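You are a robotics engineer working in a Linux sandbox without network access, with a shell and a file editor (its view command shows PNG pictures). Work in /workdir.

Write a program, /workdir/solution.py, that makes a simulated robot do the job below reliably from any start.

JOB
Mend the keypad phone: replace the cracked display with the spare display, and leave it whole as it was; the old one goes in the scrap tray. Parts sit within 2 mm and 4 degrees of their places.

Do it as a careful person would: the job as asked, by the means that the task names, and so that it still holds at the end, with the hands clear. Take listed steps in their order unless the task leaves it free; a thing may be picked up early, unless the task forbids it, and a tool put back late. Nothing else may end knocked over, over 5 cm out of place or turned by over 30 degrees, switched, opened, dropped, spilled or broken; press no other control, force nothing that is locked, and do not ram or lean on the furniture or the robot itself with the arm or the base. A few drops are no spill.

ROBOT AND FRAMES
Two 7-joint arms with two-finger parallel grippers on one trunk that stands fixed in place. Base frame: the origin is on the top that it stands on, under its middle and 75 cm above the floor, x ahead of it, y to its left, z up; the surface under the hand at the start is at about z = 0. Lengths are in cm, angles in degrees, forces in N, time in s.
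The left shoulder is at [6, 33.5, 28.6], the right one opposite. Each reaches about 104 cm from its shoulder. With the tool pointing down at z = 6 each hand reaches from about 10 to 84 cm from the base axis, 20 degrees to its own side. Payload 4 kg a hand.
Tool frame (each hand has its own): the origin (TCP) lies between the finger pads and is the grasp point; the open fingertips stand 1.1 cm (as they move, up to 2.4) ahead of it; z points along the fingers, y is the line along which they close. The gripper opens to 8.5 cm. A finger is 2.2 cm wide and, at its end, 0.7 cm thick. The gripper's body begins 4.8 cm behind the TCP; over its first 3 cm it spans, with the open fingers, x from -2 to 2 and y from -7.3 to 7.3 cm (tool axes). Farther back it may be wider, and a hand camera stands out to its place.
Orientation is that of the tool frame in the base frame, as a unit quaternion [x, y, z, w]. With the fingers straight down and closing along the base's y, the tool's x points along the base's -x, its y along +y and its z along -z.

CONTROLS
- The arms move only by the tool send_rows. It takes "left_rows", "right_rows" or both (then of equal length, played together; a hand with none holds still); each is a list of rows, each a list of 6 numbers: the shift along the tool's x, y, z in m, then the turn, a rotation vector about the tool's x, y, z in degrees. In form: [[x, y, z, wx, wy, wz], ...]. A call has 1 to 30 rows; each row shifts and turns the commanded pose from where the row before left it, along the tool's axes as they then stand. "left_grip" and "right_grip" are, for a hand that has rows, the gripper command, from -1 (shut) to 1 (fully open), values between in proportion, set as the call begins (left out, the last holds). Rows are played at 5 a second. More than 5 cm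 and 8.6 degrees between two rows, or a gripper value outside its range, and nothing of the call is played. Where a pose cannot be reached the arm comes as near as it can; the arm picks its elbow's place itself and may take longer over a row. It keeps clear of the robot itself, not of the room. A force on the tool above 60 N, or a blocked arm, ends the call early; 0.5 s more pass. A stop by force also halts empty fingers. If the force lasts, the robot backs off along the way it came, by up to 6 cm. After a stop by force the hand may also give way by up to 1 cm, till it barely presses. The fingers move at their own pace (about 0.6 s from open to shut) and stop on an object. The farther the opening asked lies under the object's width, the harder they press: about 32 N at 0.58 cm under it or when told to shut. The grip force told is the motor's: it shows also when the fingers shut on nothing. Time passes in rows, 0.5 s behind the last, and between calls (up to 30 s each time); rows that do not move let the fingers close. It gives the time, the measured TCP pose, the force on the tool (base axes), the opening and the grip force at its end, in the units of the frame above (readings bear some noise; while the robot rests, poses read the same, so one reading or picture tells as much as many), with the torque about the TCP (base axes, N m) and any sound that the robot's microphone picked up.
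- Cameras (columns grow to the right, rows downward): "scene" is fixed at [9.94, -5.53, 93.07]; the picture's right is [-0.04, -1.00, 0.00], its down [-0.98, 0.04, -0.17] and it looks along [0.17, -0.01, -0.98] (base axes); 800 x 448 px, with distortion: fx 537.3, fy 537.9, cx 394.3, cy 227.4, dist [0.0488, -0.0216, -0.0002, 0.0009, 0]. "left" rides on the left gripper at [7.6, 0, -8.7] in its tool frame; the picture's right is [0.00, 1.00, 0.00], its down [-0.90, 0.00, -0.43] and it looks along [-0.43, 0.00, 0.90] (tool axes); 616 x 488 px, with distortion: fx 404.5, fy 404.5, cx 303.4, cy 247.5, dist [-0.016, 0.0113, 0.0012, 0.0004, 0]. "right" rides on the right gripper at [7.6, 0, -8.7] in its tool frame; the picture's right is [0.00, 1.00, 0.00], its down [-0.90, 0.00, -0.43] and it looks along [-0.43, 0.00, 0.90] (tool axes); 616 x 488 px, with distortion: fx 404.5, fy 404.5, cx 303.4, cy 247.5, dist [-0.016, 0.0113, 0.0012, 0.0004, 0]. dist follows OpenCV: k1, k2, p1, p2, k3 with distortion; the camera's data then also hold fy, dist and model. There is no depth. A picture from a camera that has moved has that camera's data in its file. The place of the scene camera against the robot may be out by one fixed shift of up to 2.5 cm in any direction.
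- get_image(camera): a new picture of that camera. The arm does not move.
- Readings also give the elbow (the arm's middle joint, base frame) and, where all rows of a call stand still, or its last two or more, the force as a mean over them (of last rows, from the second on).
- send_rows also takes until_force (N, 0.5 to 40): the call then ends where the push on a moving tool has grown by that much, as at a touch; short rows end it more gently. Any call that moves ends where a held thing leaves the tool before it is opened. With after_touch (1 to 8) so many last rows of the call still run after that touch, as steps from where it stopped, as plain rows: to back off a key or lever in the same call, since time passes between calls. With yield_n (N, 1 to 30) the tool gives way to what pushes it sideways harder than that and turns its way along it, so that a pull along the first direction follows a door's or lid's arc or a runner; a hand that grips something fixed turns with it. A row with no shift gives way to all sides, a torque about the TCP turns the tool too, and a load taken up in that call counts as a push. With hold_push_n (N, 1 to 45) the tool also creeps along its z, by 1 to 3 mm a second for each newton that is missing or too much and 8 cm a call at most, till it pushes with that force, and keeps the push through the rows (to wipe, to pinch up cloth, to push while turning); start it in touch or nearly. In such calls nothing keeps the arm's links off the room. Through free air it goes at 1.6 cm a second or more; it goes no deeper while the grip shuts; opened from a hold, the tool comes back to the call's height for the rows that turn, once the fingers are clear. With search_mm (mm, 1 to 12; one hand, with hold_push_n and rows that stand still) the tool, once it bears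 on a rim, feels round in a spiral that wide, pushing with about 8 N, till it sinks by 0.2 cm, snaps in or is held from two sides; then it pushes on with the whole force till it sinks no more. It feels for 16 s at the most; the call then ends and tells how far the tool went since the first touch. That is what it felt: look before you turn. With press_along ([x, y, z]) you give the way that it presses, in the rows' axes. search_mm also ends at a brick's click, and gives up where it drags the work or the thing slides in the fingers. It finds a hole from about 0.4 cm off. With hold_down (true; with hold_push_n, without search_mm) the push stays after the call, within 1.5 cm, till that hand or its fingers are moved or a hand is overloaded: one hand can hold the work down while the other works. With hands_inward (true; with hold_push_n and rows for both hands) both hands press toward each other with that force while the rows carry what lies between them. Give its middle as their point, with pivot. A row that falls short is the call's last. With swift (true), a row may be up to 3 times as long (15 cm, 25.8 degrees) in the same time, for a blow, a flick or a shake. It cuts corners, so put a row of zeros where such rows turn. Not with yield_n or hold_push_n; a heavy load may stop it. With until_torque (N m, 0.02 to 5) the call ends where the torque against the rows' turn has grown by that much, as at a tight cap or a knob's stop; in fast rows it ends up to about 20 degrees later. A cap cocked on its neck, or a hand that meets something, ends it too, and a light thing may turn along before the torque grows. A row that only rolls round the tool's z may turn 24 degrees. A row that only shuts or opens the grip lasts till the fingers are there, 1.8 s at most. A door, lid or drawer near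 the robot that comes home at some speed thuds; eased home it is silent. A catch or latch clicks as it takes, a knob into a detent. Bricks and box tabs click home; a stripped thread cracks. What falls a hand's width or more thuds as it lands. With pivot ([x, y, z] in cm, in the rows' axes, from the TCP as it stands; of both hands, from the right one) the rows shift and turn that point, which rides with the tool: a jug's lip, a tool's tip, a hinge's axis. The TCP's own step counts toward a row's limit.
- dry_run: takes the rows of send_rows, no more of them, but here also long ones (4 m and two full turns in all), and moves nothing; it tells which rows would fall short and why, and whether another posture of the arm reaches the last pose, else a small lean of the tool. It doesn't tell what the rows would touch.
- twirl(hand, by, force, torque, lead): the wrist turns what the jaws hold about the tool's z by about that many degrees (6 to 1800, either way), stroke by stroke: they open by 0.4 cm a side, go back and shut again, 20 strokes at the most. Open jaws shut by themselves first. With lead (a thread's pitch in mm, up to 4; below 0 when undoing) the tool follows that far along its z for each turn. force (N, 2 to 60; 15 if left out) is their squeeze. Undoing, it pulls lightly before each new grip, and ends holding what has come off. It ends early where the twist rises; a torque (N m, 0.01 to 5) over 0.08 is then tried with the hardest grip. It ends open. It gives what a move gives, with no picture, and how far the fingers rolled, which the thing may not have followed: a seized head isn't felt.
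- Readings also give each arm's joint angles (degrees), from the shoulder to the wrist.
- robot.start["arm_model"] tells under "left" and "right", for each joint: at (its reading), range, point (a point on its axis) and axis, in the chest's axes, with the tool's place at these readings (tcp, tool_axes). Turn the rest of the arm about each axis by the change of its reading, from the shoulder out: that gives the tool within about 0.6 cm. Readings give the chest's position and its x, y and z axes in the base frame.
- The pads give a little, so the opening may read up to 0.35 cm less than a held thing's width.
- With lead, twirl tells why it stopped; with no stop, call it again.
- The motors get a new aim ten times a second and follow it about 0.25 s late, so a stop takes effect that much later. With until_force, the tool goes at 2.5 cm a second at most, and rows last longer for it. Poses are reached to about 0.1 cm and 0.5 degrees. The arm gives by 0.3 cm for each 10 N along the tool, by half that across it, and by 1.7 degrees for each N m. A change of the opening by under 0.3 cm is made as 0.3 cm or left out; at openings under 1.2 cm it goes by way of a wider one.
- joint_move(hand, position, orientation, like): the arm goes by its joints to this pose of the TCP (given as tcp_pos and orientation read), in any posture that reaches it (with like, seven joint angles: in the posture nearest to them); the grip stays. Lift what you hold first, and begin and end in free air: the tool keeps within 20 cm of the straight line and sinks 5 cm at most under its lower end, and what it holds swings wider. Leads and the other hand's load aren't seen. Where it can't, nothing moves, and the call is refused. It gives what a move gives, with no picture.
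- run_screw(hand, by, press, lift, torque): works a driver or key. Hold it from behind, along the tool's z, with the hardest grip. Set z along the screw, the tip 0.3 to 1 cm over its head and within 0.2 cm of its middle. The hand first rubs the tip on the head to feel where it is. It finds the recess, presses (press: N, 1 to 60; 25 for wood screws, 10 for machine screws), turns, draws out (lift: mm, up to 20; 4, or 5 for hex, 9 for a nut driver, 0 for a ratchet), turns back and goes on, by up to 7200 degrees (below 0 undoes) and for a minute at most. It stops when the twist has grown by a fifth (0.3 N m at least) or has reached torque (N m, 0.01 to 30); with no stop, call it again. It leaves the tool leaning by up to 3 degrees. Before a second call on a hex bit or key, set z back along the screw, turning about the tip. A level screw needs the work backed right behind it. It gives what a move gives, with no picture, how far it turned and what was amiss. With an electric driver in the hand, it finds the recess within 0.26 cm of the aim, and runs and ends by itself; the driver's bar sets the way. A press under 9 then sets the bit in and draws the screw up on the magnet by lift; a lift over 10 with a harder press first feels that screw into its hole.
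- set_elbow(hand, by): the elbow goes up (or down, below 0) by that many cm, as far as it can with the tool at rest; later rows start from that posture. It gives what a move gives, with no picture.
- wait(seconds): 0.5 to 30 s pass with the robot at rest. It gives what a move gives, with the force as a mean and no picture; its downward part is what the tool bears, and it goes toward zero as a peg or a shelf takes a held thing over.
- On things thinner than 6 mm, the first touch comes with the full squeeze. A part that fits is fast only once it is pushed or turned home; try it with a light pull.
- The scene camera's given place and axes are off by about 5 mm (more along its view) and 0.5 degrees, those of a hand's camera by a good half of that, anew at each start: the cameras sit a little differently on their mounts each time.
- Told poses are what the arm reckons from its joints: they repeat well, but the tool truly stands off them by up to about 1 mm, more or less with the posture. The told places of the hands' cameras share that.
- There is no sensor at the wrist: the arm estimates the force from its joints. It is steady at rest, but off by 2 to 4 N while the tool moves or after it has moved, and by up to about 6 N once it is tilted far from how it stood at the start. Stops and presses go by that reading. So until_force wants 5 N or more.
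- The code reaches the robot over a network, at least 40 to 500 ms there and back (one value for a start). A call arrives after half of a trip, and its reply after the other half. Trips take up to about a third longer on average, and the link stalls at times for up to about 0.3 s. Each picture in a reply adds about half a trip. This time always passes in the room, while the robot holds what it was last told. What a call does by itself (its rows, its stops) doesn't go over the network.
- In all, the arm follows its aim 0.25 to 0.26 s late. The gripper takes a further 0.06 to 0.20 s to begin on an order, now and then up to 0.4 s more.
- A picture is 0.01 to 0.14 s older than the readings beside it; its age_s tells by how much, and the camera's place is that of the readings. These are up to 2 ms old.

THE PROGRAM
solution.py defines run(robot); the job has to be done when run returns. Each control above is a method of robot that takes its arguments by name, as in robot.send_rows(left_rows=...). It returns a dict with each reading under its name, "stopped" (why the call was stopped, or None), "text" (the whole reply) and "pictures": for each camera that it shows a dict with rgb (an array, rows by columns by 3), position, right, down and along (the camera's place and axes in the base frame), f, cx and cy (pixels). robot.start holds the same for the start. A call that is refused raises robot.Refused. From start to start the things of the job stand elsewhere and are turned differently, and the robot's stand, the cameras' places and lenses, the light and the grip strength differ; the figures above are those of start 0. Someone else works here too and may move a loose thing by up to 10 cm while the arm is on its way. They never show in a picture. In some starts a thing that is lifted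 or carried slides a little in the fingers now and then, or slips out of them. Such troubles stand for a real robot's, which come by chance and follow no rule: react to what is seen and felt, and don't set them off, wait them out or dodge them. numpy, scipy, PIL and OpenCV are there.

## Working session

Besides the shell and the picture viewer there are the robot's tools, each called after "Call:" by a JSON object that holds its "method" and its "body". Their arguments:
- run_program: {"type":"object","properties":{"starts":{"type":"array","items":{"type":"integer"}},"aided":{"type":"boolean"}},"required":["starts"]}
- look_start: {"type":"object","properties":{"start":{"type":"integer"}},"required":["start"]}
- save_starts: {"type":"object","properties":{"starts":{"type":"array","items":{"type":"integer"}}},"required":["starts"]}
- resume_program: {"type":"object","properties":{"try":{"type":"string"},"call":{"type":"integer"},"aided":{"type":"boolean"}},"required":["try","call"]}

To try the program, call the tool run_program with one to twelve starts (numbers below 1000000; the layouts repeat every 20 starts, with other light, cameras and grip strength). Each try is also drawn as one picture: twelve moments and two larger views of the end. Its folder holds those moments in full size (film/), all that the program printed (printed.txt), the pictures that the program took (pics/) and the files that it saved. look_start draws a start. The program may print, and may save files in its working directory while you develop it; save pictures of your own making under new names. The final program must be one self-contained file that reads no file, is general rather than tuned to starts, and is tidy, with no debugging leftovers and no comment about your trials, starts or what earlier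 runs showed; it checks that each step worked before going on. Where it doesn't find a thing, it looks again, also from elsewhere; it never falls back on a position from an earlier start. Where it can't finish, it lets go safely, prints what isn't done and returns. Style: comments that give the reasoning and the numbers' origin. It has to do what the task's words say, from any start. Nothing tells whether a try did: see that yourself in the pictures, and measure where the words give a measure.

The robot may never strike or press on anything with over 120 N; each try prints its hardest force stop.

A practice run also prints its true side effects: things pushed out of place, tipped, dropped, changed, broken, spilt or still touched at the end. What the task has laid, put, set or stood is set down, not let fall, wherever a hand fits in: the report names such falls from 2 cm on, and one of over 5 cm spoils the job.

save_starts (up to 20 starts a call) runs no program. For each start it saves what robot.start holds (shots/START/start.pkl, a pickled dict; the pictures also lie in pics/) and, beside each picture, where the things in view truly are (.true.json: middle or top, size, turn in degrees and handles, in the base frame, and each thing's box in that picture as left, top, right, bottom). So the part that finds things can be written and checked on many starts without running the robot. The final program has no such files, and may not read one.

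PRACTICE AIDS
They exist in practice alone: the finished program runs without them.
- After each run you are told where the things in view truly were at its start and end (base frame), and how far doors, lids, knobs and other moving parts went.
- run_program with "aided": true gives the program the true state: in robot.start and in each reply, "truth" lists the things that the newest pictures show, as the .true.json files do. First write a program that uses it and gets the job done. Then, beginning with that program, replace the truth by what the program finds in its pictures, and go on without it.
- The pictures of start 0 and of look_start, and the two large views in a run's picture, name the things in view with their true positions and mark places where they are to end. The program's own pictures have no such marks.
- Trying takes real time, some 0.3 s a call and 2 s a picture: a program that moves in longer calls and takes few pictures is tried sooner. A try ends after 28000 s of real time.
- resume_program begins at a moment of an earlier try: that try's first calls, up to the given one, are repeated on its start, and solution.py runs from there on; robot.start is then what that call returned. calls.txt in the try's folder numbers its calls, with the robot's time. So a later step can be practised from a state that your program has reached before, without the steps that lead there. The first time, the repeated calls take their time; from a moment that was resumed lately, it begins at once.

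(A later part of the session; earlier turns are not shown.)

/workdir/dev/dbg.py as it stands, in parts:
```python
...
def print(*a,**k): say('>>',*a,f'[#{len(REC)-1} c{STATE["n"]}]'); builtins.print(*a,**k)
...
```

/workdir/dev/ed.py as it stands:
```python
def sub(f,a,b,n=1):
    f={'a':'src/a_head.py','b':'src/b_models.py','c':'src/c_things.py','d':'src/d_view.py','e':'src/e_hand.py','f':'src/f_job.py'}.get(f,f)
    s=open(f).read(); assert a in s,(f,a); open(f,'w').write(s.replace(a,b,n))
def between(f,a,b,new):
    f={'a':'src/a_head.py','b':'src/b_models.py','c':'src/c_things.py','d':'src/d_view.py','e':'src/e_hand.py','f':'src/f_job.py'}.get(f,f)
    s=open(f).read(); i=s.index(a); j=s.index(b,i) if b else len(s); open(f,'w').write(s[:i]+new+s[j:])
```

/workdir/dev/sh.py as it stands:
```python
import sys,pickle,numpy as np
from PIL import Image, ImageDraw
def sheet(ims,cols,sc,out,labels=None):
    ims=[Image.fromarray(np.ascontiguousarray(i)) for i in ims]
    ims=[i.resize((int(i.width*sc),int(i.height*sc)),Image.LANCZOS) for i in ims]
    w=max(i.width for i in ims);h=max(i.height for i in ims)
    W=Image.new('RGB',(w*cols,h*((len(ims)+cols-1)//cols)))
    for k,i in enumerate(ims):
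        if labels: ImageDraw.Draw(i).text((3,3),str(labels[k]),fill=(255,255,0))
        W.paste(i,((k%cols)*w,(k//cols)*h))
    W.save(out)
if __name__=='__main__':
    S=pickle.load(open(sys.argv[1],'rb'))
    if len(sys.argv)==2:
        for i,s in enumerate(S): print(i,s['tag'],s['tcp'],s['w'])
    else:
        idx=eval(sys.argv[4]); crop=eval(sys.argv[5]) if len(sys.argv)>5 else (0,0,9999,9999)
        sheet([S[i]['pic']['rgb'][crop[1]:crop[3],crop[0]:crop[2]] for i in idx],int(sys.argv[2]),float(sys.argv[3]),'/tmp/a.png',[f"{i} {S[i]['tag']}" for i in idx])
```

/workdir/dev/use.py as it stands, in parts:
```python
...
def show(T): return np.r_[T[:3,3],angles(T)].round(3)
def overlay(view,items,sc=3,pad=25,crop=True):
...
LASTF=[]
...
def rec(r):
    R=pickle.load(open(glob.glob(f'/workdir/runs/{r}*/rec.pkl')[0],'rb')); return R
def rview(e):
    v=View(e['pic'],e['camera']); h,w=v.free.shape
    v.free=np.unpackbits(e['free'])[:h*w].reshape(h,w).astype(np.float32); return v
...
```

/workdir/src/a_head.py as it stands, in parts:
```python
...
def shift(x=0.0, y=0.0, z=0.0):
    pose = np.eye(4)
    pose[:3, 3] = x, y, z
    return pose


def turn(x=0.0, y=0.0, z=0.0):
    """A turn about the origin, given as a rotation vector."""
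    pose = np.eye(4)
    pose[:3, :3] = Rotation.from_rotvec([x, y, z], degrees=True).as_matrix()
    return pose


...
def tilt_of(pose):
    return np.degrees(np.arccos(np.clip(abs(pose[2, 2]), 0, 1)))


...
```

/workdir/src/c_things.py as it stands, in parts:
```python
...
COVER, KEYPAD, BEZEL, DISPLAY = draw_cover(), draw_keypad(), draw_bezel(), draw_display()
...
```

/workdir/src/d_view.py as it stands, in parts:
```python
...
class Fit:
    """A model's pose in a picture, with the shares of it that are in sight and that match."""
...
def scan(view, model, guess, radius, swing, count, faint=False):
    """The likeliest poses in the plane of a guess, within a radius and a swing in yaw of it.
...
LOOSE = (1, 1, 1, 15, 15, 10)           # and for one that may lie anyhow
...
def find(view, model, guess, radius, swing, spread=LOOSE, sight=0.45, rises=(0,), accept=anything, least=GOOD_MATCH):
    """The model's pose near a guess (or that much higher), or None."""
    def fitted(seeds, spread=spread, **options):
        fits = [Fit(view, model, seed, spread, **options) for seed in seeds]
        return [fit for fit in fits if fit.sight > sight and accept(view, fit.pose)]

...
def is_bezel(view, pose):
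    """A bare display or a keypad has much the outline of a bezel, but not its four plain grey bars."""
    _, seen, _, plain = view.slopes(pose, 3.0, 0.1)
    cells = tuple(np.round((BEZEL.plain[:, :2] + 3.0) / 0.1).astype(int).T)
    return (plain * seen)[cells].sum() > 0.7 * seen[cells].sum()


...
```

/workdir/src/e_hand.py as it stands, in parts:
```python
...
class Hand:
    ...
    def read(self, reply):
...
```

Call:
{"method": "run_program", "body": {"starts": [0,1,2,3,4,5,6,7,8,9], "aided": true}}

```text
start 0: the program ran to its end; ended at 888 s after 504 calls; force stops 0; side effects: none; picture: runs/055_start0/film.png
truly, at the start (base frame, cm): spare display middle [26.5, 11.3, 1.3], turned -86.0 degrees; keypad middle [26.2, -5.0, 2.3], turned -90.0 degrees; display bezel middle [31.3, -5.0, 2.2], turned -90.0 degrees; phone cover middle [28.8, -5.0, 2.2], turned -90.0 degrees; cracked display middle [31.5, -5.0, 2.2], turned -90.0 degrees; scrap top [27.6, -21.6, 0.4], turned -90.0 degrees; leaflet middle [57.3, -4.9, 13.3], turned -97.0 degrees; scrap tray middle [27.6, -21.6, 1.1], turned -90.0 degrees; parts mat middle [31.6, 16.2, 0.6], turned -86.0 degrees; keypad phone middle [28.8, -5.0, 1.5], turned -90.0 degrees
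truly, at the end (base frame, cm): spare display middle [31.5, -5.0, 2.2], turned -90.0 degrees; keypad middle [26.3, -5.0, 2.3], turned -90.0 degrees; display bezel middle [31.3, -5.0, 2.2], turned -90.0 degrees; phone cover middle [28.8, -5.0, 2.2], turned -90.0 degrees; cracked display middle [27.7, -21.6, 0.6], turned -124.0 degrees; scrap top [27.6, -21.6, 0.4], turned -90.0 degrees; parts mat middle [31.7, 16.2, 0.6], turned -85.0 degrees; keypad phone middle [28.8, -5.0, 1.5], turned -90.0 degrees; leaflet middle [57.3, -4.9, 13.3], turned -97.0 degrees; scrap tray middle [27.6, -21.6, 1.1], turned -90.0 degrees
take off the keypad: the fingers closed badly on the keypad
fit the spare display: the spare display is not down on its seat
fit the bezel: the bezel slipped out of the fingers
fit the bezel: the bezel slipped out of the fingers
fit the bezel: the bezel slipped out of the fingers
fit the keypad: the keypad is not down on its seat
fit the cover: the cover slipped out of the fingers
fit the cover: the cover needs a new grip
fit the cover: the cover slipped out of the fingers
fit the keypad: the cover slipped out of the fingers
fit the keypad: the cover slipped out of the fingers
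fit the bezel: the place for the cover was not as expected
fit the cover: the cover needs a new grip
fit the cover: the cover slipped out of the fingers
The phone is whole again with the spare display, and the cracked one is in the scrap tray.
END calls 504 pictures 133 t 887.5

start 1: the program ran to its end; ended at 446 s after 297 calls; force stops 0; side effects: none; picture: runs/055_start1/film.png
truly, at the start (base frame, cm): spare display middle [21.8, 12.2, 1.3], turned -85.0 degrees; keypad middle [26.2, -5.0, 2.3], turned -90.0 degrees; display bezel middle [31.3, -5.0, 2.2], turned -90.0 degrees; phone cover middle [28.8, -5.0, 2.2], turned -90.0 degrees; cracked display middle [31.5, -5.0, 2.2], turned -90.0 degrees; scrap top [25.2, -22.2, 0.4], turned -66.0 degrees; leaflet middle [55.9, -4.3, 13.3], turned -85.0 degrees; parts mat middle [26.9, 17.1, 0.6], turned -85.0 degrees; keypad phone middle [28.8, -5.0, 1.5], turned -90.0 degrees; scrap tray middle [25.2, -22.2, 1.1], turned -66.0 degrees
truly, at the end (base frame, cm): spare display middle [31.5, -5.0, 2.2], turned -90.0 degrees; keypad middle [26.3, -5.0, 2.3], turned -90.0 degrees; display bezel middle [31.3, -5.0, 2.2], turned -90.0 degrees; phone cover middle [28.8, -5.0, 2.2], turned -90.0 degrees; cracked display middle [25.4, -22.1, 0.6], turned -125.0 degrees; scrap top [25.2, -22.2, 0.4], turned -65.0 degrees; parts mat middle [26.9, 17.1, 0.6], turned -85.0 degrees; keypad phone middle [28.8, -5.0, 1.5], turned -90.0 degrees; leaflet middle [55.9, -4.3, 13.3], turned -85.0 degrees; scrap tray middle [25.2, -22.2, 1.1], turned -65.0 degrees
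take off the cover: the cover slipped out of the fingers
take off the keypad: the keypad slipped out of the fingers
put the cracked display in the scrap tray: the cracked display slipped out of the fingers
fit the spare display: the spare display slipped out of the fingers
fit the spare display: the spare display needs a new grip
fit the bezel: the bezel slipped out of the fingers
fit the bezel: the bezel needs a new grip
The phone is whole again with the spare display, and the cracked one is in the scrap tray.
END calls 297 pictures 80 t 445.8

start 2: the program ran to its end; ended at 2156 s after 589 calls; force stops 0; side effects: none; picture: runs/055_start2/film.png
truly, at the start (base frame, cm): spare display middle [33.1, 9.1, 1.3], turned -69.0 degrees; keypad middle [26.2, -5.0, 2.3], turned -90.0 degrees; display bezel middle [31.3, -5.0, 2.2], turned -90.0 degrees; phone cover middle [28.8, -5.0, 2.2], turned -90.0 degrees; cracked display middle [31.5, -5.0, 2.2], turned -90.0 degrees; scrap top [23.1, -17.0, 0.4], turned -87.0 degrees; leaflet middle [60.5, -11.3, 13.3], turned -91.0 degrees; parts mat middle [36.6, 15.3, 0.6], turned -69.0 degrees; keypad phone middle [28.8, -5.0, 1.5], turned -90.0 degrees
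truly, at the end (base frame, cm): spare display middle [31.5, -5.0, 2.2], turned -90.0 degrees; keypad middle [32.9, -14.0, 0.4], turned -90.0 degrees; display bezel middle [32.6, -14.5, 0.8], turned -89.0 degrees; phone cover middle [21.7, 4.0, 0.4], turned 89.0 degrees; cracked display middle [25.1, -15.1, 0.6], turned -92.0 degrees; scrap top [23.1, -17.0, 0.4], turned -87.0 degrees; keypad phone middle [28.8, -5.0, 1.5], turned -90.0 degrees; scrap tray middle [23.1, -17.0, 1.1], turned -87.0 degrees; leaflet middle [60.5, -11.3, 13.3], turned -91.0 degrees; parts mat middle [36.6, 15.3, 0.6], turned -69.0 degrees; teal housing middle [30.8, 73.0, 1.5], turned -90.0 degrees
take off the cover: the cover slipped out of the fingers
take off the cover: a finger landed on something beside the cover
take off the cover: a finger landed on something beside the cover
take off the cover: a finger landed on something beside the cover
take off the cover: a finger landed on something beside the cover
take off the cover: the place for the cover was not as expected
take off the cover: the place for the cover was not as expected
take off the cover: the place for the cover was not as expected
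take off the cover: the cover slipped out of the fingers
take off the cover: a finger landed on something beside the cover
take off the cover: the place for the cover was not as expected
put the cracked display in the scrap tray: the cracked display slipped out of the fingers
fit the bezel: the bezel slipped out of the fingers
fit the bezel: the bezel is nowhere to be seen
fit the bezel: the bezel is nowhere to be seen
fit the spare display: the bezel is nowhere to be seen
fit the spare display: the bezel is nowhere to be seen
fit the spare display: the bezel is nowhere to be seen
fit the spare display: the bezel is nowhere to be seen
fit the spare display: the bezel is nowhere to be seen
fit the spare display: the bezel is nowhere to be seen
fit the spare display: the bezel is nowhere to be seen
fit the spare display: the bezel is nowhere to be seen
fit the spare display: the bezel is nowhere to be seen
fit the spare display: the bezel is nowhere to be seen
fit the spare display: the bezel is nowhere to be seen
fit the spare display: the bezel is nowhere to be seen
Not done: gave up trying to fit the spare display.
Not in the phone: bezel, keypad, cover
The cracked display is in the scrap tray.
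END calls 589 pictures 232 t 2156.4

start 3: the program ran to its end; ended at 553 s after 320 calls; force stops 0; side effects: none; picture: runs/055_start3/film.png
truly, at the start (base frame, cm): spare display middle [24.4, 11.6, 1.3], turned -93.0 degrees; keypad middle [26.2, -5.0, 2.3], turned -90.0 degrees; display bezel middle [31.3, -5.0, 2.2], turned -90.0 degrees; phone cover middle [28.8, -5.0, 2.2], turned -90.0 degrees; cracked display middle [31.5, -5.0, 2.2], turned -90.0 degrees; scrap top [17.2, -18.3, 0.4], turned -65.0 degrees; leaflet middle [55.1, -7.4, 13.3], turned -90.0 degrees; parts mat middle [30.1, 15.8, 0.6], turned -93.0 degrees; keypad phone middle [28.8, -5.0, 1.5], turned -90.0 degrees
truly, at the end (base frame, cm): spare display middle [31.5, -5.0, 2.2], turned -90.0 degrees; keypad middle [26.3, -5.0, 2.3], turned -90.0 degrees; display bezel middle [31.3, -5.0, 2.2], turned -90.0 degrees; phone cover middle [28.8, -5.0, 2.2], turned -90.0 degrees; cracked display middle [17.3, -18.3, 0.6], turned -129.0 degrees; scrap top [17.2, -18.3, 0.4], turned -65.0 degrees; parts mat middle [30.3, 15.6, 0.6], turned -92.0 degrees; keypad phone middle [28.8, -5.0, 1.5], turned -90.0 degrees; leaflet middle [55.1, -7.4, 13.3], turned -90.0 degrees; scrap tray middle [17.2, -18.3, 1.1], turned -65.0 degrees
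take off the cover: the cover slipped out of the fingers
take off the cover: the cover slipped out of the fingers
take off the cover: the fingers closed badly on the cover
  !! MOVED parts mat [30.1, 15.8, 0.6] [30.2, 15.5, 0.6] -92.0
take off the cover: the fingers closed badly on the cover
take off the keypad: the keypad slipped out of the fingers
take off the bezel: the bezel slipped out of the fingers
fit the bezel: the bezel slipped out of the fingers
fit the bezel: a finger landed on something beside the bezel
fit the bezel: the bezel slipped out of the fingers
The phone is whole again with the spare display, and the cracked one is in the scrap tray.
END calls 320 pictures 84 t 553.1

start 4: the program ran to its end; ended at 347 s after 224 calls; force stops 0; side effects: none; picture: runs/055_start4/film.png
truly, at the start (base frame, cm): spare display middle [19.0, 9.1, 1.3], turned -90.0 degrees; keypad middle [26.2, -5.0, 2.3], turned -90.0 degrees; display bezel middle [31.3, -5.0, 2.2], turned -90.0 degrees; phone cover middle [28.8, -5.0, 2.2], turned -90.0 degrees; cracked display middle [31.5, -5.0, 2.2], turned -90.0 degrees; scrap top [21.2, -19.0, 0.4], turned -103.0 degrees; leaflet middle [57.6, 1.8, 13.3], turned -90.0 degrees; keypad phone middle [28.8, -5.0, 1.5], turned -90.0 degrees; parts mat middle [24.5, 13.6, 0.6], turned -90.0 degrees; scrap tray middle [21.2, -19.0, 1.1], turned -103.0 degrees
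truly, at the end (base frame, cm): spare display middle [31.5, -5.0, 2.2], turned -90.0 degrees; keypad middle [26.3, -5.1, 2.4], turned -90.0 degrees; display bezel middle [31.3, -5.0, 2.2], turned -90.0 degrees; phone cover middle [28.8, -5.0, 2.2], turned -90.0 degrees; cracked display middle [21.4, -19.0, 0.6], turned -126.0 degrees; scrap top [21.2, -19.0, 0.4], turned -103.0 degrees; parts mat middle [24.4, 13.6, 0.6], turned -90.0 degrees; keypad phone middle [28.8, -5.0, 1.5], turned -90.0 degrees; leaflet middle [57.6, 1.8, 13.3], turned -90.0 degrees; scrap tray middle [21.2, -19.0, 1.1], turned -103.0 degrees
fit the spare display: the spare display slipped out of the fingers
fit the bezel: the bezel slipped out of the fingers
fit the cover: the cover slipped out of the fingers
The phone is whole again with the spare display, and the cracked one is in the scrap tray.
END calls 224 pictures 63 t 347.4

start 5: the program ran to its end; ended at 682 s after 380 calls; force stops 0; side effects: none; picture: runs/055_start5/film.png
truly, at the start (base frame, cm): spare display middle [20.8, 6.7, 1.3], turned -73.0 degrees; keypad middle [26.2, -5.0, 2.3], turned -90.0 degrees; display bezel middle [31.3, -5.0, 2.2], turned -90.0 degrees; phone cover middle [28.8, -5.0, 2.2], turned -90.0 degrees; cracked display middle [31.5, -5.0, 2.2], turned -90.0 degrees; scrap top [36.4, -19.7, 0.4], turned -91.0 degrees; scrap tray middle [36.4, -19.7, 1.1], turned -91.0 degrees; leaflet middle [55.9, -7.6, 13.3], turned -88.0 degrees; keypad phone middle [28.8, -5.0, 1.5], turned -90.0 degrees; parts mat middle [24.8, 12.6, 0.6], turned -73.0 degrees
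truly, at the end (base frame, cm): spare display middle [31.5, -5.0, 2.2], turned -90.0 degrees; keypad middle [26.3, -5.1, 2.3], turned -90.0 degrees; display bezel middle [31.3, -5.0, 2.2], turned -90.0 degrees; phone cover middle [28.8, -5.0, 2.2], turned -90.0 degrees; cracked display middle [36.5, -19.7, 0.6], turned -120.0 degrees; scrap top [36.4, -19.7, 0.4], turned -91.0 degrees; parts mat middle [24.7, 13.1, 0.6], turned -73.0 degrees; keypad phone middle [28.8, -5.0, 1.5], turned -90.0 degrees; leaflet middle [55.9, -7.6, 13.3], turned -88.0 degrees; scrap tray middle [36.4, -19.7, 1.1], turned -91.0 degrees
take off the cover: the cover slipped out of the fingers
take off the cover: the cover slipped out of the fingers
fit the spare display: the spare display slipped out of the fingers
  !! MOVED parts mat [24.8, 12.6, 0.6] [24.7, 13.0, 0.6] -73.0
fit the spare display: the spare display needs a new grip
fit the bezel: the bezel slipped out of the fingers
fit the bezel: the bezel needs a new grip
fit the bezel: a finger landed on something beside the bezel
fit the bezel: a finger landed on something beside the bezel
fit the bezel: the bezel slipped out of the fingers
fit the bezel: the bezel needs a new grip
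fit the bezel: the bezel slipped out of the fingers
fit the bezel: the bezel needs a new grip
The phone is whole again with the spare display, and the cracked one is in the scrap tray.
END calls 380 pictures 97 t 682.3

start 6: the program ran to its end; ended at 572 s after 308 calls; force stops 0; side effects: none; picture: runs/055_start6/film.png
truly, at the start (base frame, cm): spare display middle [20.4, 11.8, 1.3], turned -115.0 degrees; keypad middle [21.2, -5.0, 2.3], turned -90.0 degrees; display bezel middle [26.3, -5.0, 2.2], turned -90.0 degrees; phone cover middle [23.8, -5.0, 2.2], turned -90.0 degrees; cracked display middle [26.5, -5.0, 2.2], turned -90.0 degrees; scrap top [23.3, -16.3, 0.4], turned 104.0 degrees; leaflet middle [53.6, -1.7, 13.3], turned -86.0 degrees; parts mat middle [27.3, 13.5, 0.6], turned -115.0 degrees; keypad phone middle [23.8, -5.0, 1.5], turned -90.0 degrees; scrap tray middle [23.3, -16.3, 1.1], turned 104.0 degrees
truly, at the end (base frame, cm): spare display middle [26.5, -5.0, 2.2], turned -90.0 degrees; keypad middle [21.2, -5.0, 2.3], turned -90.0 degrees; display bezel middle [26.3, -5.0, 2.2], turned -90.0 degrees; phone cover middle [23.8, -5.0, 2.2], turned -90.0 degrees; cracked display middle [23.4, -16.3, 0.6], turned -125.0 degrees; scrap top [23.3, -16.3, 0.4], turned 104.0 degrees; parts mat middle [27.3, 13.5, 0.6], turned -115.0 degrees; keypad phone middle [23.8, -5.0, 1.5], turned -90.0 degrees; leaflet middle [53.6, -1.7, 13.3], turned -86.0 degrees; scrap tray middle [23.3, -16.3, 1.1], turned 104.0 degrees
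take off the cover: the cover slipped out of the fingers
take off the cover: the fingers closed badly on the cover
take off the cover: the fingers closed badly on the cover
take off the cover: a finger landed on something beside the cover
take off the cover: the cover slipped out of the fingers
take off the cover: a finger landed on something beside the cover
take off the cover: a finger landed on something beside the cover
take off the cover: the cover slipped out of the fingers
take off the keypad: the keypad slipped out of the fingers
take off the bezel: the place for the bezel was not as expected
take off the bezel: the bezel slipped out of the fingers
fit the spare display: the spare display slipped out of the fingers
The phone is whole again with the spare display, and the cracked one is in the scrap tray.
END calls 308 pictures 78 t 571.4

start 7: the program ran to its end; ended at 550 s after 299 calls; force stops 0; side effects: none; picture: runs/055_start7/film.png
truly, at the start (base frame, cm): spare display middle [25.3, 6.3, 1.3], turned -92.0 degrees; keypad middle [26.2, -5.0, 2.3], turned -90.0 degrees; display bezel middle [31.3, -5.0, 2.2], turned -90.0 degrees; phone cover middle [28.8, -5.0, 2.2], turned -90.0 degrees; cracked display middle [31.5, -5.0, 2.2], turned -90.0 degrees; scrap top [21.5, -19.6, 0.4], turned -55.0 degrees; parts mat middle [30.9, 10.7, 0.6], turned -92.0 degrees; leaflet middle [56.7, -7.2, 13.3], turned -84.0 degrees; keypad phone middle [28.8, -5.0, 1.5], turned -90.0 degrees; shield can middle [44.5, 47.2, 1.2], turned -90.0 degrees; scrap tray middle [21.5, -19.6, 1.1], turned -55.0 degrees
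truly, at the end (base frame, cm): spare display middle [31.6, -5.0, 2.2], turned -90.0 degrees; keypad middle [26.2, -5.0, 2.3], turned -90.0 degrees; display bezel middle [31.3, -5.0, 2.2], turned -90.0 degrees; phone cover middle [28.8, -5.0, 2.2], turned -90.0 degrees; cracked display middle [21.6, -19.8, 0.6], turned -69.0 degrees; scrap top [21.5, -19.6, 0.4], turned -55.0 degrees; parts mat middle [30.9, 10.6, 0.6], turned -92.0 degrees; keypad phone middle [28.8, -5.0, 1.5], turned -90.0 degrees; leaflet middle [56.7, -7.2, 13.3], turned -84.0 degrees; scrap tray middle [21.5, -19.6, 1.1], turned -55.0 degrees
take off the cover: the cover slipped out of the fingers
take off the cover: the cover slipped out of the fingers
take off the bezel: the bezel slipped out of the fingers
take off the bezel: the bezel slipped out of the fingers
put the cracked display in the scrap tray: the cracked display slipped out of the fingers
put the cracked display in the scrap tray: the cracked display slipped out of the fingers
The phone is whole again with the spare display, and the cracked one is in the scrap tray.
END calls 299 pictures 81 t 549.7

start 8: the program ran to its end; ended at 1660 s after 314 calls; force stops 0; side effects: none; picture: runs/055_start8/film.png
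truly, at the start (base frame, cm): spare display middle [11.8, 9.7, 1.3], turned -101.0 degrees; keypad middle [21.2, -5.0, 2.3], turned -90.0 degrees; display bezel middle [26.3, -5.0, 2.2], turned -90.0 degrees; phone cover middle [23.8, -5.0, 2.2], turned -90.0 degrees; cracked display middle [26.5, -5.0, 2.2], turned -90.0 degrees; scrap top [28.4, -26.2, 0.4], turned -70.0 degrees; leaflet middle [52.8, 0.1, 13.3], turned -90.0 degrees; scrap tray middle [28.4, -26.2, 1.1], turned -70.0 degrees; keypad phone middle [23.8, -5.0, 1.5], turned -90.0 degrees; parts mat middle [18.1, 13.1, 0.6], turned -101.0 degrees
truly, at the end (base frame, cm): spare display middle [11.8, 9.7, 1.3], turned -101.0 degrees; keypad middle [22.3, -13.9, 0.4], turned 85.0 degrees; display bezel middle [26.2, -5.0, 2.2], turned -90.0 degrees; phone cover middle [20.9, 11.5, 1.4], turned -101.0 degrees; cracked display middle [26.5, -5.0, 2.2], turned -90.0 degrees; scrap top [28.4, -26.2, 0.4], turned -70.0 degrees; parts mat middle [18.1, 13.1, 0.6], turned -101.0 degrees; keypad phone middle [23.8, -5.0, 1.5], turned -90.0 degrees; leaflet middle [52.8, 0.1, 13.3], turned -90.0 degrees
take off the cover: the cover slipped out of the fingers
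take off the cover: a finger landed on something beside the cover
take off the cover: the cover slipped out of the fingers
take off the keypad: the keypad slipped out of the fingers
take off the keypad: the keypad is nowhere to be seen
take off the keypad: the keypad is nowhere to be seen
take off the keypad: the keypad is nowhere to be seen
take off the keypad: the keypad is nowhere to be seen
take off the keypad: the keypad is nowhere to be seen
take off the keypad: the keypad is nowhere to be seen
take off the keypad: the keypad is nowhere to be seen
take off the keypad: the keypad is nowhere to be seen
take off the keypad: the keypad is nowhere to be seen
take off the keypad: the keypad is nowhere to be seen
take off the keypad: the keypad is nowhere to be seen
Not done: gave up trying to take off the keypad.
Not in the phone: spare display, keypad, cover
The cracked display is not in the scrap tray.
END calls 314 pictures 134 t 1660.4

start 9: the program ran to its end; ended at 506 s after 342 calls; force stops 0; side effects: none; picture: runs/055_start9/film.png
truly, at the start (base frame, cm): spare display middle [19.7, 5.2, 1.3], turned -86.0 degrees; keypad middle [26.2, -5.0, 2.3], turned -90.0 degrees; display bezel middle [31.3, -5.0, 2.2], turned -90.0 degrees; phone cover middle [28.8, -5.0, 2.2], turned -90.0 degrees; cracked display middle [31.5, -5.0, 2.2], turned -90.0 degrees; scrap top [22.9, -24.6, 0.4], turned -97.0 degrees; leaflet middle [55.3, -13.6, 13.3], turned -93.0 degrees; scrap tray middle [22.9, -24.6, 1.1], turned -97.0 degrees; keypad phone middle [28.8, -5.0, 1.5], turned -90.0 degrees
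truly, at the end (base frame, cm): spare display middle [31.5, -5.0, 2.2], turned -90.0 degrees; keypad middle [26.2, -5.0, 2.3], turned -90.0 degrees; display bezel middle [31.2, -5.0, 2.2], turned -90.0 degrees; phone cover middle [28.8, -5.0, 2.2], turned -90.0 degrees; cracked display middle [23.0, -24.7, 0.6], turned -127.0 degrees; scrap top [22.9, -24.7, 0.4], turned -97.0 degrees; parts mat middle [24.8, 10.3, 0.6], turned -87.0 degrees; keypad phone middle [28.8, -5.0, 1.5], turned -90.0 degrees; leaflet middle [55.3, -13.6, 13.3], turned -93.0 degrees; scrap tray middle [22.9, -24.7, 1.1], turned -97.0 degrees
take off the cover: the cover slipped out of the fingers
take off the keypad: the keypad slipped out of the fingers
take off the keypad: a finger landed on something beside the keypad
take off the keypad: the keypad slipped out of the fingers
take off the bezel: the bezel slipped out of the fingers
take off the bezel: the bezel slipped out of the fingers
fit the spare display: the spare display slipped out of the fingers
fit the spare display: the spare display needs a new grip
fit the spare display: the spare display is not down on its seat
fit the cover: the cover slipped out of the fingers
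The phone is whole again with the spare display, and the cracked one is in the scrap tray.
END calls 342 pictures 92 t 506.0
```

```bash
cd /workdir && cat dev/v.py; grep -n -E "XX|>>" runs/055_start8/log.txt | head -12; grep -n -E "XX|>>" runs/055_start2/log.txt | head -24
```

```text
# usage: v.py run k [k...]  -> /tmp/a.png with best fits overlaid
exec(open('/workdir/dev/use.py').read())
R=rec(sys.argv[1]); ims=[]
raw='raw' in sys.argv; full='full' in sys.argv
for k in [int(a) for a in sys.argv[2:] if a.lstrip('-').isdigit()]:
    e=R[k]; v=rview(e)
    items=[(model_of(n),f[0][0]) for n,f in e['finds'] if f]
    print(k,[(n,show(f[0][0]),round(f[0][1],2)) for n,f in e['finds'] if f])
    if raw: ims.append(e['pic']['rgb'])
    else: ims.append(overlay(v,items,1 if full else 3,crop=not full))
sheet(ims,min(len(ims),2 if len(ims)<=4 else 3),1,'/tmp/a.png')
46:XX dropped cover [ 20.1     5.972   4.22   -0.121  -0.118 -11.694]
47:>> take off the cover: the cover slipped out of the fingers [#12 c38]
60:>> take off the cover: a finger landed on something beside the cover [#14 c45]
78:XX dropped cover [ 21.001  11.501   3.958   0.19    0.267 -11.579]
79:>> take off the cover: the cover slipped out of the fingers [#16 c59]
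123:XX dropped keypad [ 23.376 -12.548   4.135   0.002   0.363  -0.248]
124:>> take off the keypad: the keypad slipped out of the fingers [#23 c92]
147:>> take off the keypad: the keypad is nowhere to be seen [#33 c113]
169:>> take off the keypad: the keypad is nowhere to be seen [#43 c133]
192:>> take off the keypad: the keypad is nowhere to be seen [#53 c153]
214:>> take off the keypad: the keypad is nowhere to be seen [#63 c173]
236:>> take off the keypad: the keypad is nowhere to be seen [#73 c193]
42:XX dropped cover [31.286  2.475  4.069 -0.339 -0.285  6.114]
43:>> take off the cover: the cover slipped out of the fingers [#10 c34]
61:>> take off the cover: a finger landed on something beside the cover [#13 c43]
74:>> take off the cover: a finger landed on something beside the cover [#14 c50]
87:>> take off the cover: a finger landed on something beside the cover [#15 c56]
98:>> take off the cover: a finger landed on something beside the cover [#16 c61]
126:>> take off the cover: the place for the cover was not as expected [#20 c82]
138:>> take off the cover: the place for the cover was not as expected [#21 c90]
148:>> take off the cover: the place for the cover was not as expected [#22 c97]
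151:XX dropped cover [36.256 16.175  4.335 -0.091 -0.039 20.709]
152:>> take off the cover: the cover slipped out of the fingers [#22 c100]
166:>> take off the cover: a finger landed on something beside the cover [#24 c107]
192:>> take off the cover: the place for the cover was not as expected [#28 c126]
281:XX dropped cracked display [ 23.569 -15.64    3.665   0.437   0.404 -32.342]
282:>> put the cracked display in the scrap tray: the cracked display slipped out of the fingers [#42 c189]
352:XX dropped bezel [ 32.36  -10.703   3.737  -0.167   0.053  -0.353]
353:>> fit the bezel: the bezel slipped out of the fingers [#54 c229]
376:>> fit the bezel: the bezel is nowhere to be seen [#64 c250]
398:>> fit the bezel: the bezel is nowhere to be seen [#74 c270]
434:>> fit the spare display: the bezel is nowhere to be seen [#91 c304]
456:>> fit the spare display: the bezel is nowhere to be seen [#101 c324]
478:>> fit the spare display: the bezel is nowhere to be seen [#111 c344]
520:>> fit the spare display: the bezel is nowhere to be seen [#130 c382]
542:>> fit the spare display: the bezel is nowhere to be seen [#140 c402]
```

```bash
cd /workdir && cat > /tmp/s2.py <<'E'
exec(open('/workdir/dev/use.py').read())
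ims=[];lab=[]
for a in sys.argv[1:]:
    r,ks=a.split(':'); R=rec(r)
    for k in ks.split(','): ims.append(R[int(k)]['pic']['rgb']); lab.append(r[4:]+' #'+k)
sheet(ims,3,0.8,'/tmp/a.png',lab)
E
python3 /tmp/s2.py 055_start8:23,24 055_start2:13,17,19,24,28,55,56
```

```text
(no output)
```

View /tmp/a.png

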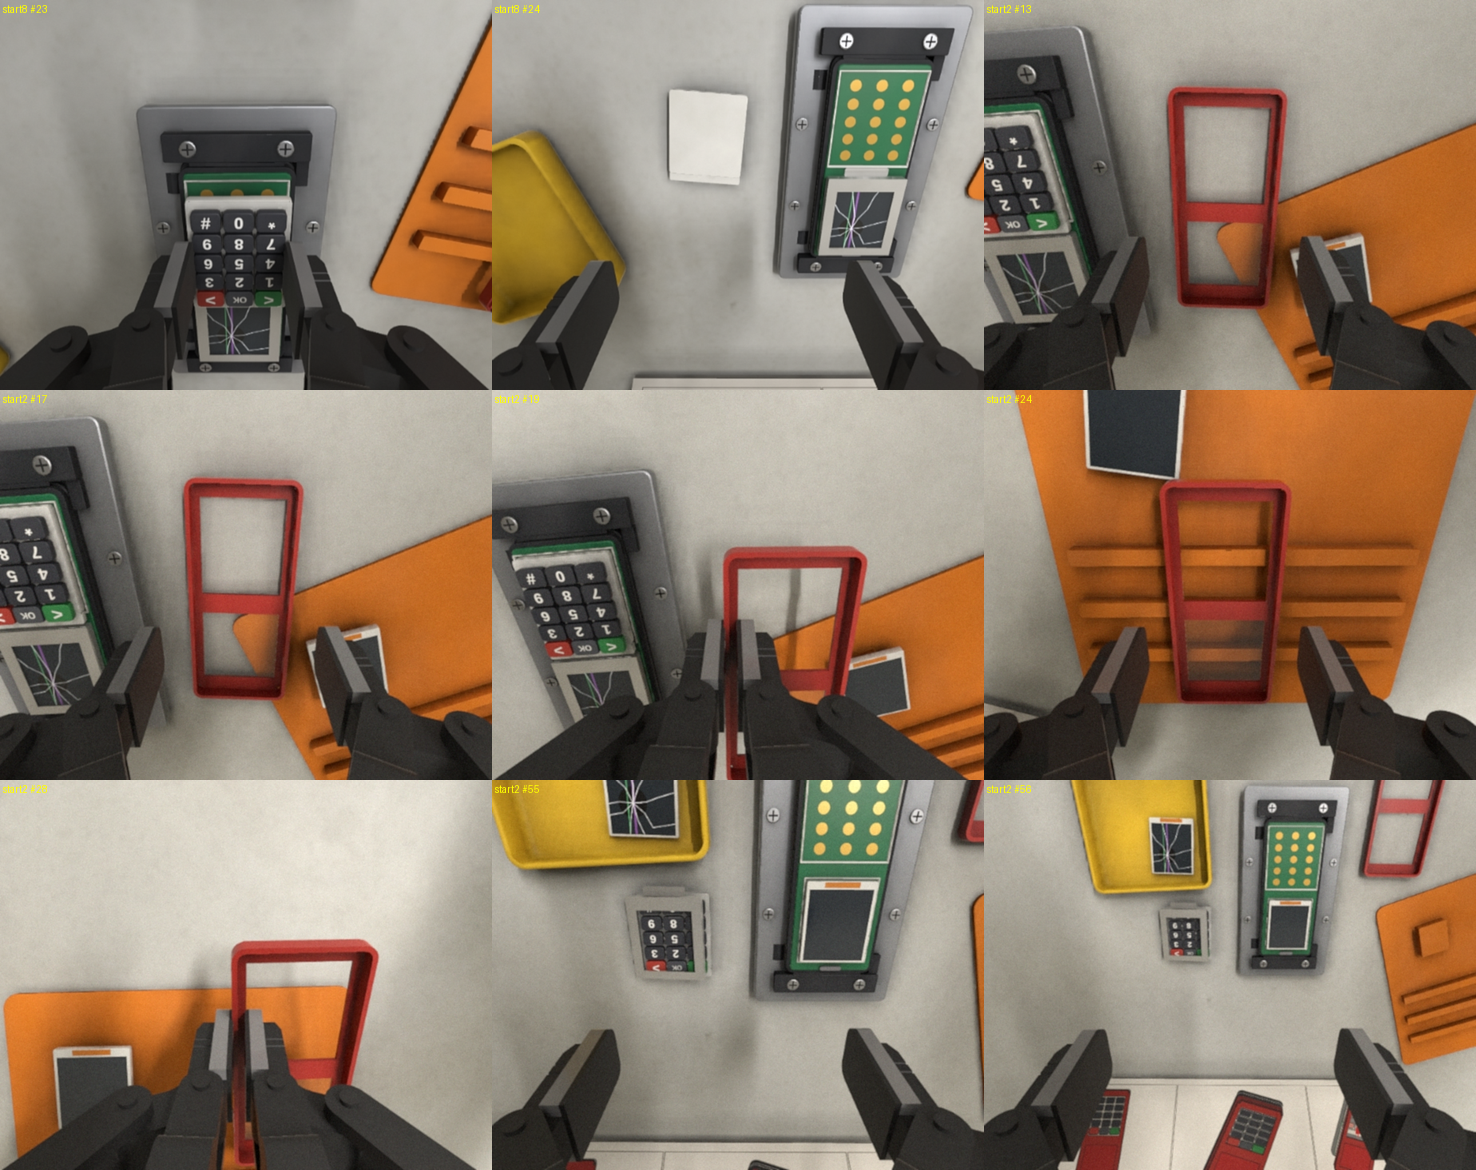

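```bash
cd /workdir && sed -n 353,362p runs/055_start2/log.txt | cut -c1-260; cat > /tmp/t.py <<'E'
exec(open('/workdir/dev/use.py').read())
R=rec('055_start2'); ims=[]
for k in (55,56):
    v=rview(R[k])
    for dz in (0,):
      for dx in (-.1,.1):
        for dy in (-.15,0,.15):
            g=shift(32.65+dx,-14.5+dy,1.0+dz)@turn(z=1)
            f=Fit(v,BEZEL,g,LOOSE,(3,2,2)); print(k,show(f.pose),round(f.match,2),round(f.sight,2),is_bezel(v,f.pose))
    f=Fit(v,BEZEL,shift(32.65,-14.5,1.0)@turn(z=1),LOOSE,(3,2,2)); ims.append(overlay(v,[(BEZEL,f.pose)],5))
    near=shift(32.36,-10.7,0)
    for rise in BEZEL.height+np.array([.15,1.05,2.1]):
        print(' seeds',rise,[show(p)[[0,1,5]].round(1).tolist() for p in scan(v,BEZEL,shift(z=rise)@near,11,180,3)])
    print(' faint',[show(p)[[0,1,5]].round(1).tolist() for p in scan(v,BEZEL,shift(z=.44)@near,11,180,3,faint=True)])
sheet(ims,2,1,'/tmp/a.png')
E
python3 /tmp/t.py
```

```text
>> fit the bezel: the bezel slipped out of the fingers [#54 c229]
STEP fit the bezel [call 229 t 354.8]
      mv [ 0.    -0.009 -4.559  0.     0.     0.   ] err [ 0.01  -0.02   0.009 -0.    -0.    -0.115] [ 0.5 -0.7 -0.9] 
      mv [-1.903  0.001 -0.228 -0.115 -0.     0.034] err [ 0.01  -0.037 -0.056  0.115  0.    -0.115] [0.4 0.  0.5] 
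    #55 c232 BEZEL ['0.60/0.66', '0.59/0.66', '0.58/0.66']
      mv [  3.297   0.006 -10.983  -0.034  -0.      0.034] err [ 0.06  -0.087 -0.076  0.115  0.    -0.   ] [-0.5 -0.2 -0.2] 
    #56 c234 BEZEL ['0.55/1.00', '0.51/1.00', '0.47/1.00']
      mv [ 4.942 10.728 -1.984 -0.034 -0.     0.   ] err [ 0.1    0.02   0.014 -0.    -0.229 -0.115] [-1.  -1.3 -0.4] 
    #57 c236 BEZEL ['0.53/1.00', '0.44/1.00', '0.43/1.00']
      mv [ 0.258 16.529 -0.005  0.     0.069  0.034] err [ 0.072  0.006 -0.046 -0.115 -0.115 -0.115] [ 0.3 -0.5  0.4] 
55 [ 32.632 -14.66    0.759  -0.579   1.574   0.01 ] 0.3 1.0 True
55 [ 32.506 -14.521   1.168   3.73    4.105  -0.569] 0.3 1.0 True
55 [ 32.676 -14.458   0.552  -0.796  -0.327   0.095] 0.32 1.0 False
55 [ 32.827 -14.587   1.132   4.094   1.582  -0.009] 0.65 1.0 True
55 [ 32.85  -14.548   1.062   2.918   0.95   -0.648] 0.79 1.0 True
55 [ 32.882 -14.394   0.962   5.146  -0.065  -0.002] 0.6 1.0 True
 seeds 0.59 [[31.7, -4.6, 179.7], [33.0, -14.7, 0.0], [26.7, -4.7, -89.8]]
 seeds 1.49 [[31.7, -4.9, 176.2], [32.7, -14.5, 0.0], [30.8, -4.8, -179.7]]
 seeds 2.54 [[31.3, -5.3, 0.0], [27.5, -5.0, -89.8], [26.4, -5.0, -89.8]]
 faint [[33.1, -14.7, -3.5], [38.9, -5.3, 89.8], [34.3, -14.6, -179.7]]
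56 [ 32.456 -14.619   1.204  -3.647   6.259  -0.456] 0.39 1.0 True
56 [ 32.53  -14.588   1.054   8.341   1.392  -0.019] 0.36 1.0 True
56 [ 32.433 -14.416   1.282  -4.202   6.647  -0.592] 0.4 1.0 False
56 [ 32.663 -14.581   1.56    1.791   4.193  -0.552] 0.78 1.0 True
56 [ 32.878 -14.61    0.855   6.765   0.326   0.309] 0.95 1.0 True
56 [ 32.669 -14.399   1.557   1.295   4.176  -0.78 ] 0.74 1.0 True
 seeds 0.59 [[32.0, -4.8, 0.0], [33.0, -14.7, 0.0], [26.7, -4.8, -89.8]]
 seeds 1.49 [[31.8, -5.0, -3.5], [32.7, -14.6, 0.0], [26.5, -4.8, -89.8]]
 seeds 2.54 [[31.3, -5.2, 0.0], [26.4, -5.0, -89.8], [32.4, -14.5, 0.0]]
 faint [[33.1, -14.7, 0.0], [31.5, -18.4, 179.7], [33.7, -10.9, -176.2]]
```

```bash
cd /workdir && cat dev/bezbench.py | head -50; grep -n "^def find" -A32 src/d_view.py | tail -22; nproc
```

```text
exec(open('/workdir/dev/use.py').read())
import time
from multiprocessing import Pool
cv2.setNumThreads(1)
def cases():
    out=[]
    for d in sorted(glob.glob('/workdir/runs/045_start*')):
        R=pickle.load(open(d+'/rec.pkl','rb'))
        for k,e in enumerate(R):
            if 'test' not in e: continue
            t=[x for x in e['truth'] if x['name']=='display bezel']
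            b=e['test']['bezel']
            if t and np.hypot(t[0]['centre'][0]-b[0,3],t[0]['centre'][1]-b[1,3])>1:
                b=shift(*t[0]['centre'][:2],.44)@turn(z=t[0]['yaw']+90)@shift(.25); e['test']['bezel']=b
            v=rview(e); px=v.project(carry(b,BEZEL.corners()))[None]
            seen=v.sample(px)[1].mean()
            inr=np.abs(b[:2,3]-e['test']['pt']).max()<e['test']['rad']-.3
            out.append((os.path.basename(d),k,e,seen,inr))
    return out
C=cases()
def one(i):
    d,k,e,seen,inr=C[i]; T=e['test']; v=rview(e); t=time.time()
    job=Job.__new__(Job)
    tops=BEZEL.height+np.array([.15,1.05,2.1])
    opts=globals().get('bench_opts',lambda T:{})(T)
    p=find(v,BEZEL,shift(*T['pt'],T['table']),T['rad'],180,rises=tops,least=GOOD_MATCH if T['rad']==11 else SURE_MATCH,**opts)
    if p is None: r='none'
    else:
        dd=np.linalg.norm(p[:2,3]-T['bezel'][:2,3]); a=abs((yaw_of(p)-yaw_of(T['bezel'])+180)%360-180)
        r='ok' if dd<1.2 and a<8 else 'turned' if dd<1.5 else 'false'
    return r,time.time()-t,(LASTF[0].match if LASTF else 0),None if p is None else show(p).round(1)
if __name__=='__main__':
    if len(sys.argv)>1: exec(open(sys.argv[1]).read())
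    with Pool(os.cpu_count()) as P: res=P.map(one,range(len(C)))
    from collections import Counter
    cn=Counter()
    for (d,k,e,seen,inr),(r,t,m,p) in zip(C,res):
        vis=seen==1 and inr; tab=e['test']['bezel'][2,3]<.9
        cn[('vis' if vis else 'hid','table' if tab else 'mat',e['test']['rad'],r)]+=1
        if r in('false','turned') or (vis and r!='ok' and e['test']['rad']<20): print(d,k,e['test']['rad'],'vis' if vis else 'hid',r,round(m,2),p,show(e['test']['bezel']).round(1))
    for k in sorted(cn): print(k,cn[k])
    print('time',np.mean([r[1] for r in res]),np.max([r[1] for r in res]))
228-    fits = fitted(sum(seeds, []))
229-    if len(model.plain) and swing == 180:   # the bezel is faint on the table, and so nearly square that any side fits
230-        faint = scan(view, model, shift(z=model.height) @ guess, radius, swing, count, faint=True)
231-        turned = [scan(view, model, seed @ turn(z=yaw), 0.9, 10, 1)[0] for seed in faint for yaw in (0, 90, 180, 270)]
232-        fits += fitted(turned, LEVEL, reaches=(3, 2, 2))
233-    if radius < 3:      # where the guess is good, a short reach keeps the fit off the neighbours' edges
234-        fits += fitted([guess, seeds[0][0]], reaches=(3, 2, 2))
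235-    fits.sort(key=rank, reverse=True)
236-    if spread is LOOSE and not (fits and fits[0].match > 0.75):
237-        # A thing that leans, or lies higher or lower than guessed, looks stretched in the guess's plane.
238-        planes = []
239-        for centre in [fit.pose for fit in fits[:1] if fit.match > 0.25] + [poses[0] for poses in seeds]:
240-            sightline = view.camera[:3, 3] - centre[:3, 3]
241-            planes += [centre @ turn(*lean) for lean in ((0, 15), (0, -15), (15, 0), (-15, 0))]
242-            planes += [shift(*(sightline * step)) @ centre for step in (-0.06, 0.06)]
243-        fits += fitted(scan(view, model, plane, 0.9, 10, 1)[0] for plane in planes)
244-    fits.sort(key=rank, reverse=True)
245-    note("    find", [f"{f.match:.2f}/{f.sight:.2f}" for f in fits[:3]], view=view, model=model, fits=fits)  #D
246-    return fits[0].pose if fits and fits[0].match > least else None
247-
248-
249-def crack_share(view, pose):
2
```

```bash
cd /workdir && cat > /tmp/bo.py <<'E'
def bench_opts(T): return dict(accept=lambda v,p: -0.7<p[2,3]-T['table']<5 and tilt_of(p)<50 and p[0,3]<45 and is_bezel(v,p))
globals()['bench_opts']=bench_opts
E
cat > /tmp/t.py <<'E'
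exec(open('/workdir/dev/use.py').read())
R=rec('055_start2')
acc=lambda v,p: -0.7<p[2,3]<5 and tilt_of(p)<50 and p[0,3]<45 and is_bezel(v,p)
for k,pt,rad in ((55,(32.36,-10.7),11),(56,(32.36,-10.7),18),(57,(28,0),20),(59,(26,-20),20),(61,(38,-16),20)):
    v=rview(R[k]); p=find(v,BEZEL,shift(*pt,0),rad,180,rises=BEZEL.height+np.array([.15,1.05,2.1]),accept=acc,least=0.3)
    print(k,[(show(f.pose).round(1).tolist(),round(f.match,2)) for f in LASTF[:2]])
E
python3 /tmp/t.py; time python3 dev/bezbench.py /tmp/bo.py | tail -22
cat > /tmp/e.py <<'E'
exec(open('dev/ed.py').read())
sub('d','''        # A thing that leans, or lies higher''','''        fits += fitted(sum(seeds, []), reaches=(3, 2, 2))       # it may lie on another part, among that one's edges
        fits.sort(key=rank, reverse=True)
        # A thing that leans, or lies higher''')
E
python3 /tmp/e.py; python3 /tmp/t.py; time python3 dev/bezbench.py /tmp/bo.py | tail -22
```

```text
55 [([32.9, -14.6, 0.9, 3.9, -0.0, -0.4], np.float64(0.77)), ([32.9, -14.6, 0.8, 0.0, -0.1, -1.2], np.float64(0.74))]
56 [([32.9, -14.6, 0.9, 7.1, 0.7, 0.3], np.float64(0.95)), ([32.9, -14.6, 0.8, 6.4, -0.0, 0.3], np.float64(0.95))]
57 [([32.3, -13.9, 2.3, 3.7, 5.4, -2.1], np.float64(0.59)), ([32.7, -14.4, 1.4, 0.9, 2.5, -1.4], np.float64(0.59))]
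59 [([33.0, -14.5, 0.6, 5.6, 0.5, 0.5], np.float64(0.95)), ([32.9, -14.6, 0.9, 4.0, 1.0, 0.5], np.float64(0.94))]
61 [([32.9, -14.5, 0.9, 7.4, 1.5, 0.5], np.float64(0.97)), ([32.9, -14.5, 0.8, 6.5, 0.9, 0.5], np.float64(0.97))]
045_start173 27 20 vis turned 0.75 [ 29.6 -13.7   0.5  -0.    0.  -90.2] [ 29.9 -14.    0.4   0.2  -0.1   0.1]
045_start41 35 18 vis turned 0.78 [  32.2  -17.     0.4    0.1    0.  -155.9] [ 33.4 -16.5   0.4   0.2  -0.5  22.4]
045_start41 37 20 vis turned 0.79 [  32.6  -16.9    0.     8.4   -2.6 -156.8] [ 33.4 -16.5   0.4   0.2  -0.5  22.4]
045_start62 69 20 hid turned 0.76 [ 36.1 -20.    1.  -29.5   1.1 152.6] [ 36.7 -20.4   0.4   0.    0.  -30. ]
045_start8 25 18 vis none 0.71 None [ 29.8 -14.    0.4  -0.4  -0.1  -0.4]
045_start8 27 20 vis turned 0.79 [ 28.4 -14.2   1.6  -0.9  10.9 177.9] [ 29.8 -14.    0.4  -0.4  -0.1  -0.4]
045_start83 49 20 vis turned 0.81 [ 27.1 -17.2   0.3  17.7  -9.3  26.6] [ 28.  -17.1   0.4   0.2  -0.4  20. ]
('hid', 'table', 11, 'none') 1
('hid', 'table', 20, 'none') 12
('hid', 'table', 20, 'ok') 2
('hid', 'table', 20, 'turned') 1
('vis', 'mat', 11, 'ok') 8
('vis', 'mat', 18, 'ok') 8
('vis', 'mat', 20, 'ok') 31
('vis', 'table', 11, 'ok') 27
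('vis', 'table', 18, 'none') 2
('vis', 'table', 18, 'ok') 25
('vis', 'table', 18, 'turned') 1
('vis', 'table', 20, 'none') 6
('vis', 'table', 20, 'ok') 69
('vis', 'table', 20, 'turned') 4
time 3.507082554289532 5.6830153465271
55 [([32.9, -14.6, 0.9, 3.9, -0.0, -0.4], np.float64(0.77)), ([32.9, -14.6, 0.8, 0.0, -0.1, -1.2], np.float64(0.74))]
56 [([32.9, -14.6, 0.9, 7.1, 0.7, 0.3], np.float64(0.95)), ([32.9, -14.6, 0.8, 6.4, -0.0, 0.3], np.float64(0.95))]
57 [([32.7, -14.3, 1.5, 1.2, 2.7, -1.5], np.float64(0.6)), ([32.8, -14.5, 1.2, 0.3, 1.8, -1.3], np.float64(0.6))]
59 [([33.0, -14.5, 0.6, 5.6, 0.5, 0.5], np.float64(0.95)), ([32.9, -14.6, 0.9, 4.0, 1.0, 0.5], np.float64(0.94))]
61 [([32.9, -14.5, 0.9, 7.4, 1.5, 0.5], np.float64(0.97)), ([32.9, -14.5, 0.8, 6.5, 0.9, 0.5], np.float64(0.97))]
Still running in the background as job /tmp/bash_jobs.1000/3029c70ea2cc (pid 13948).
real	6m5.610s
user	10m41.515s
sys	1m1.026s
```

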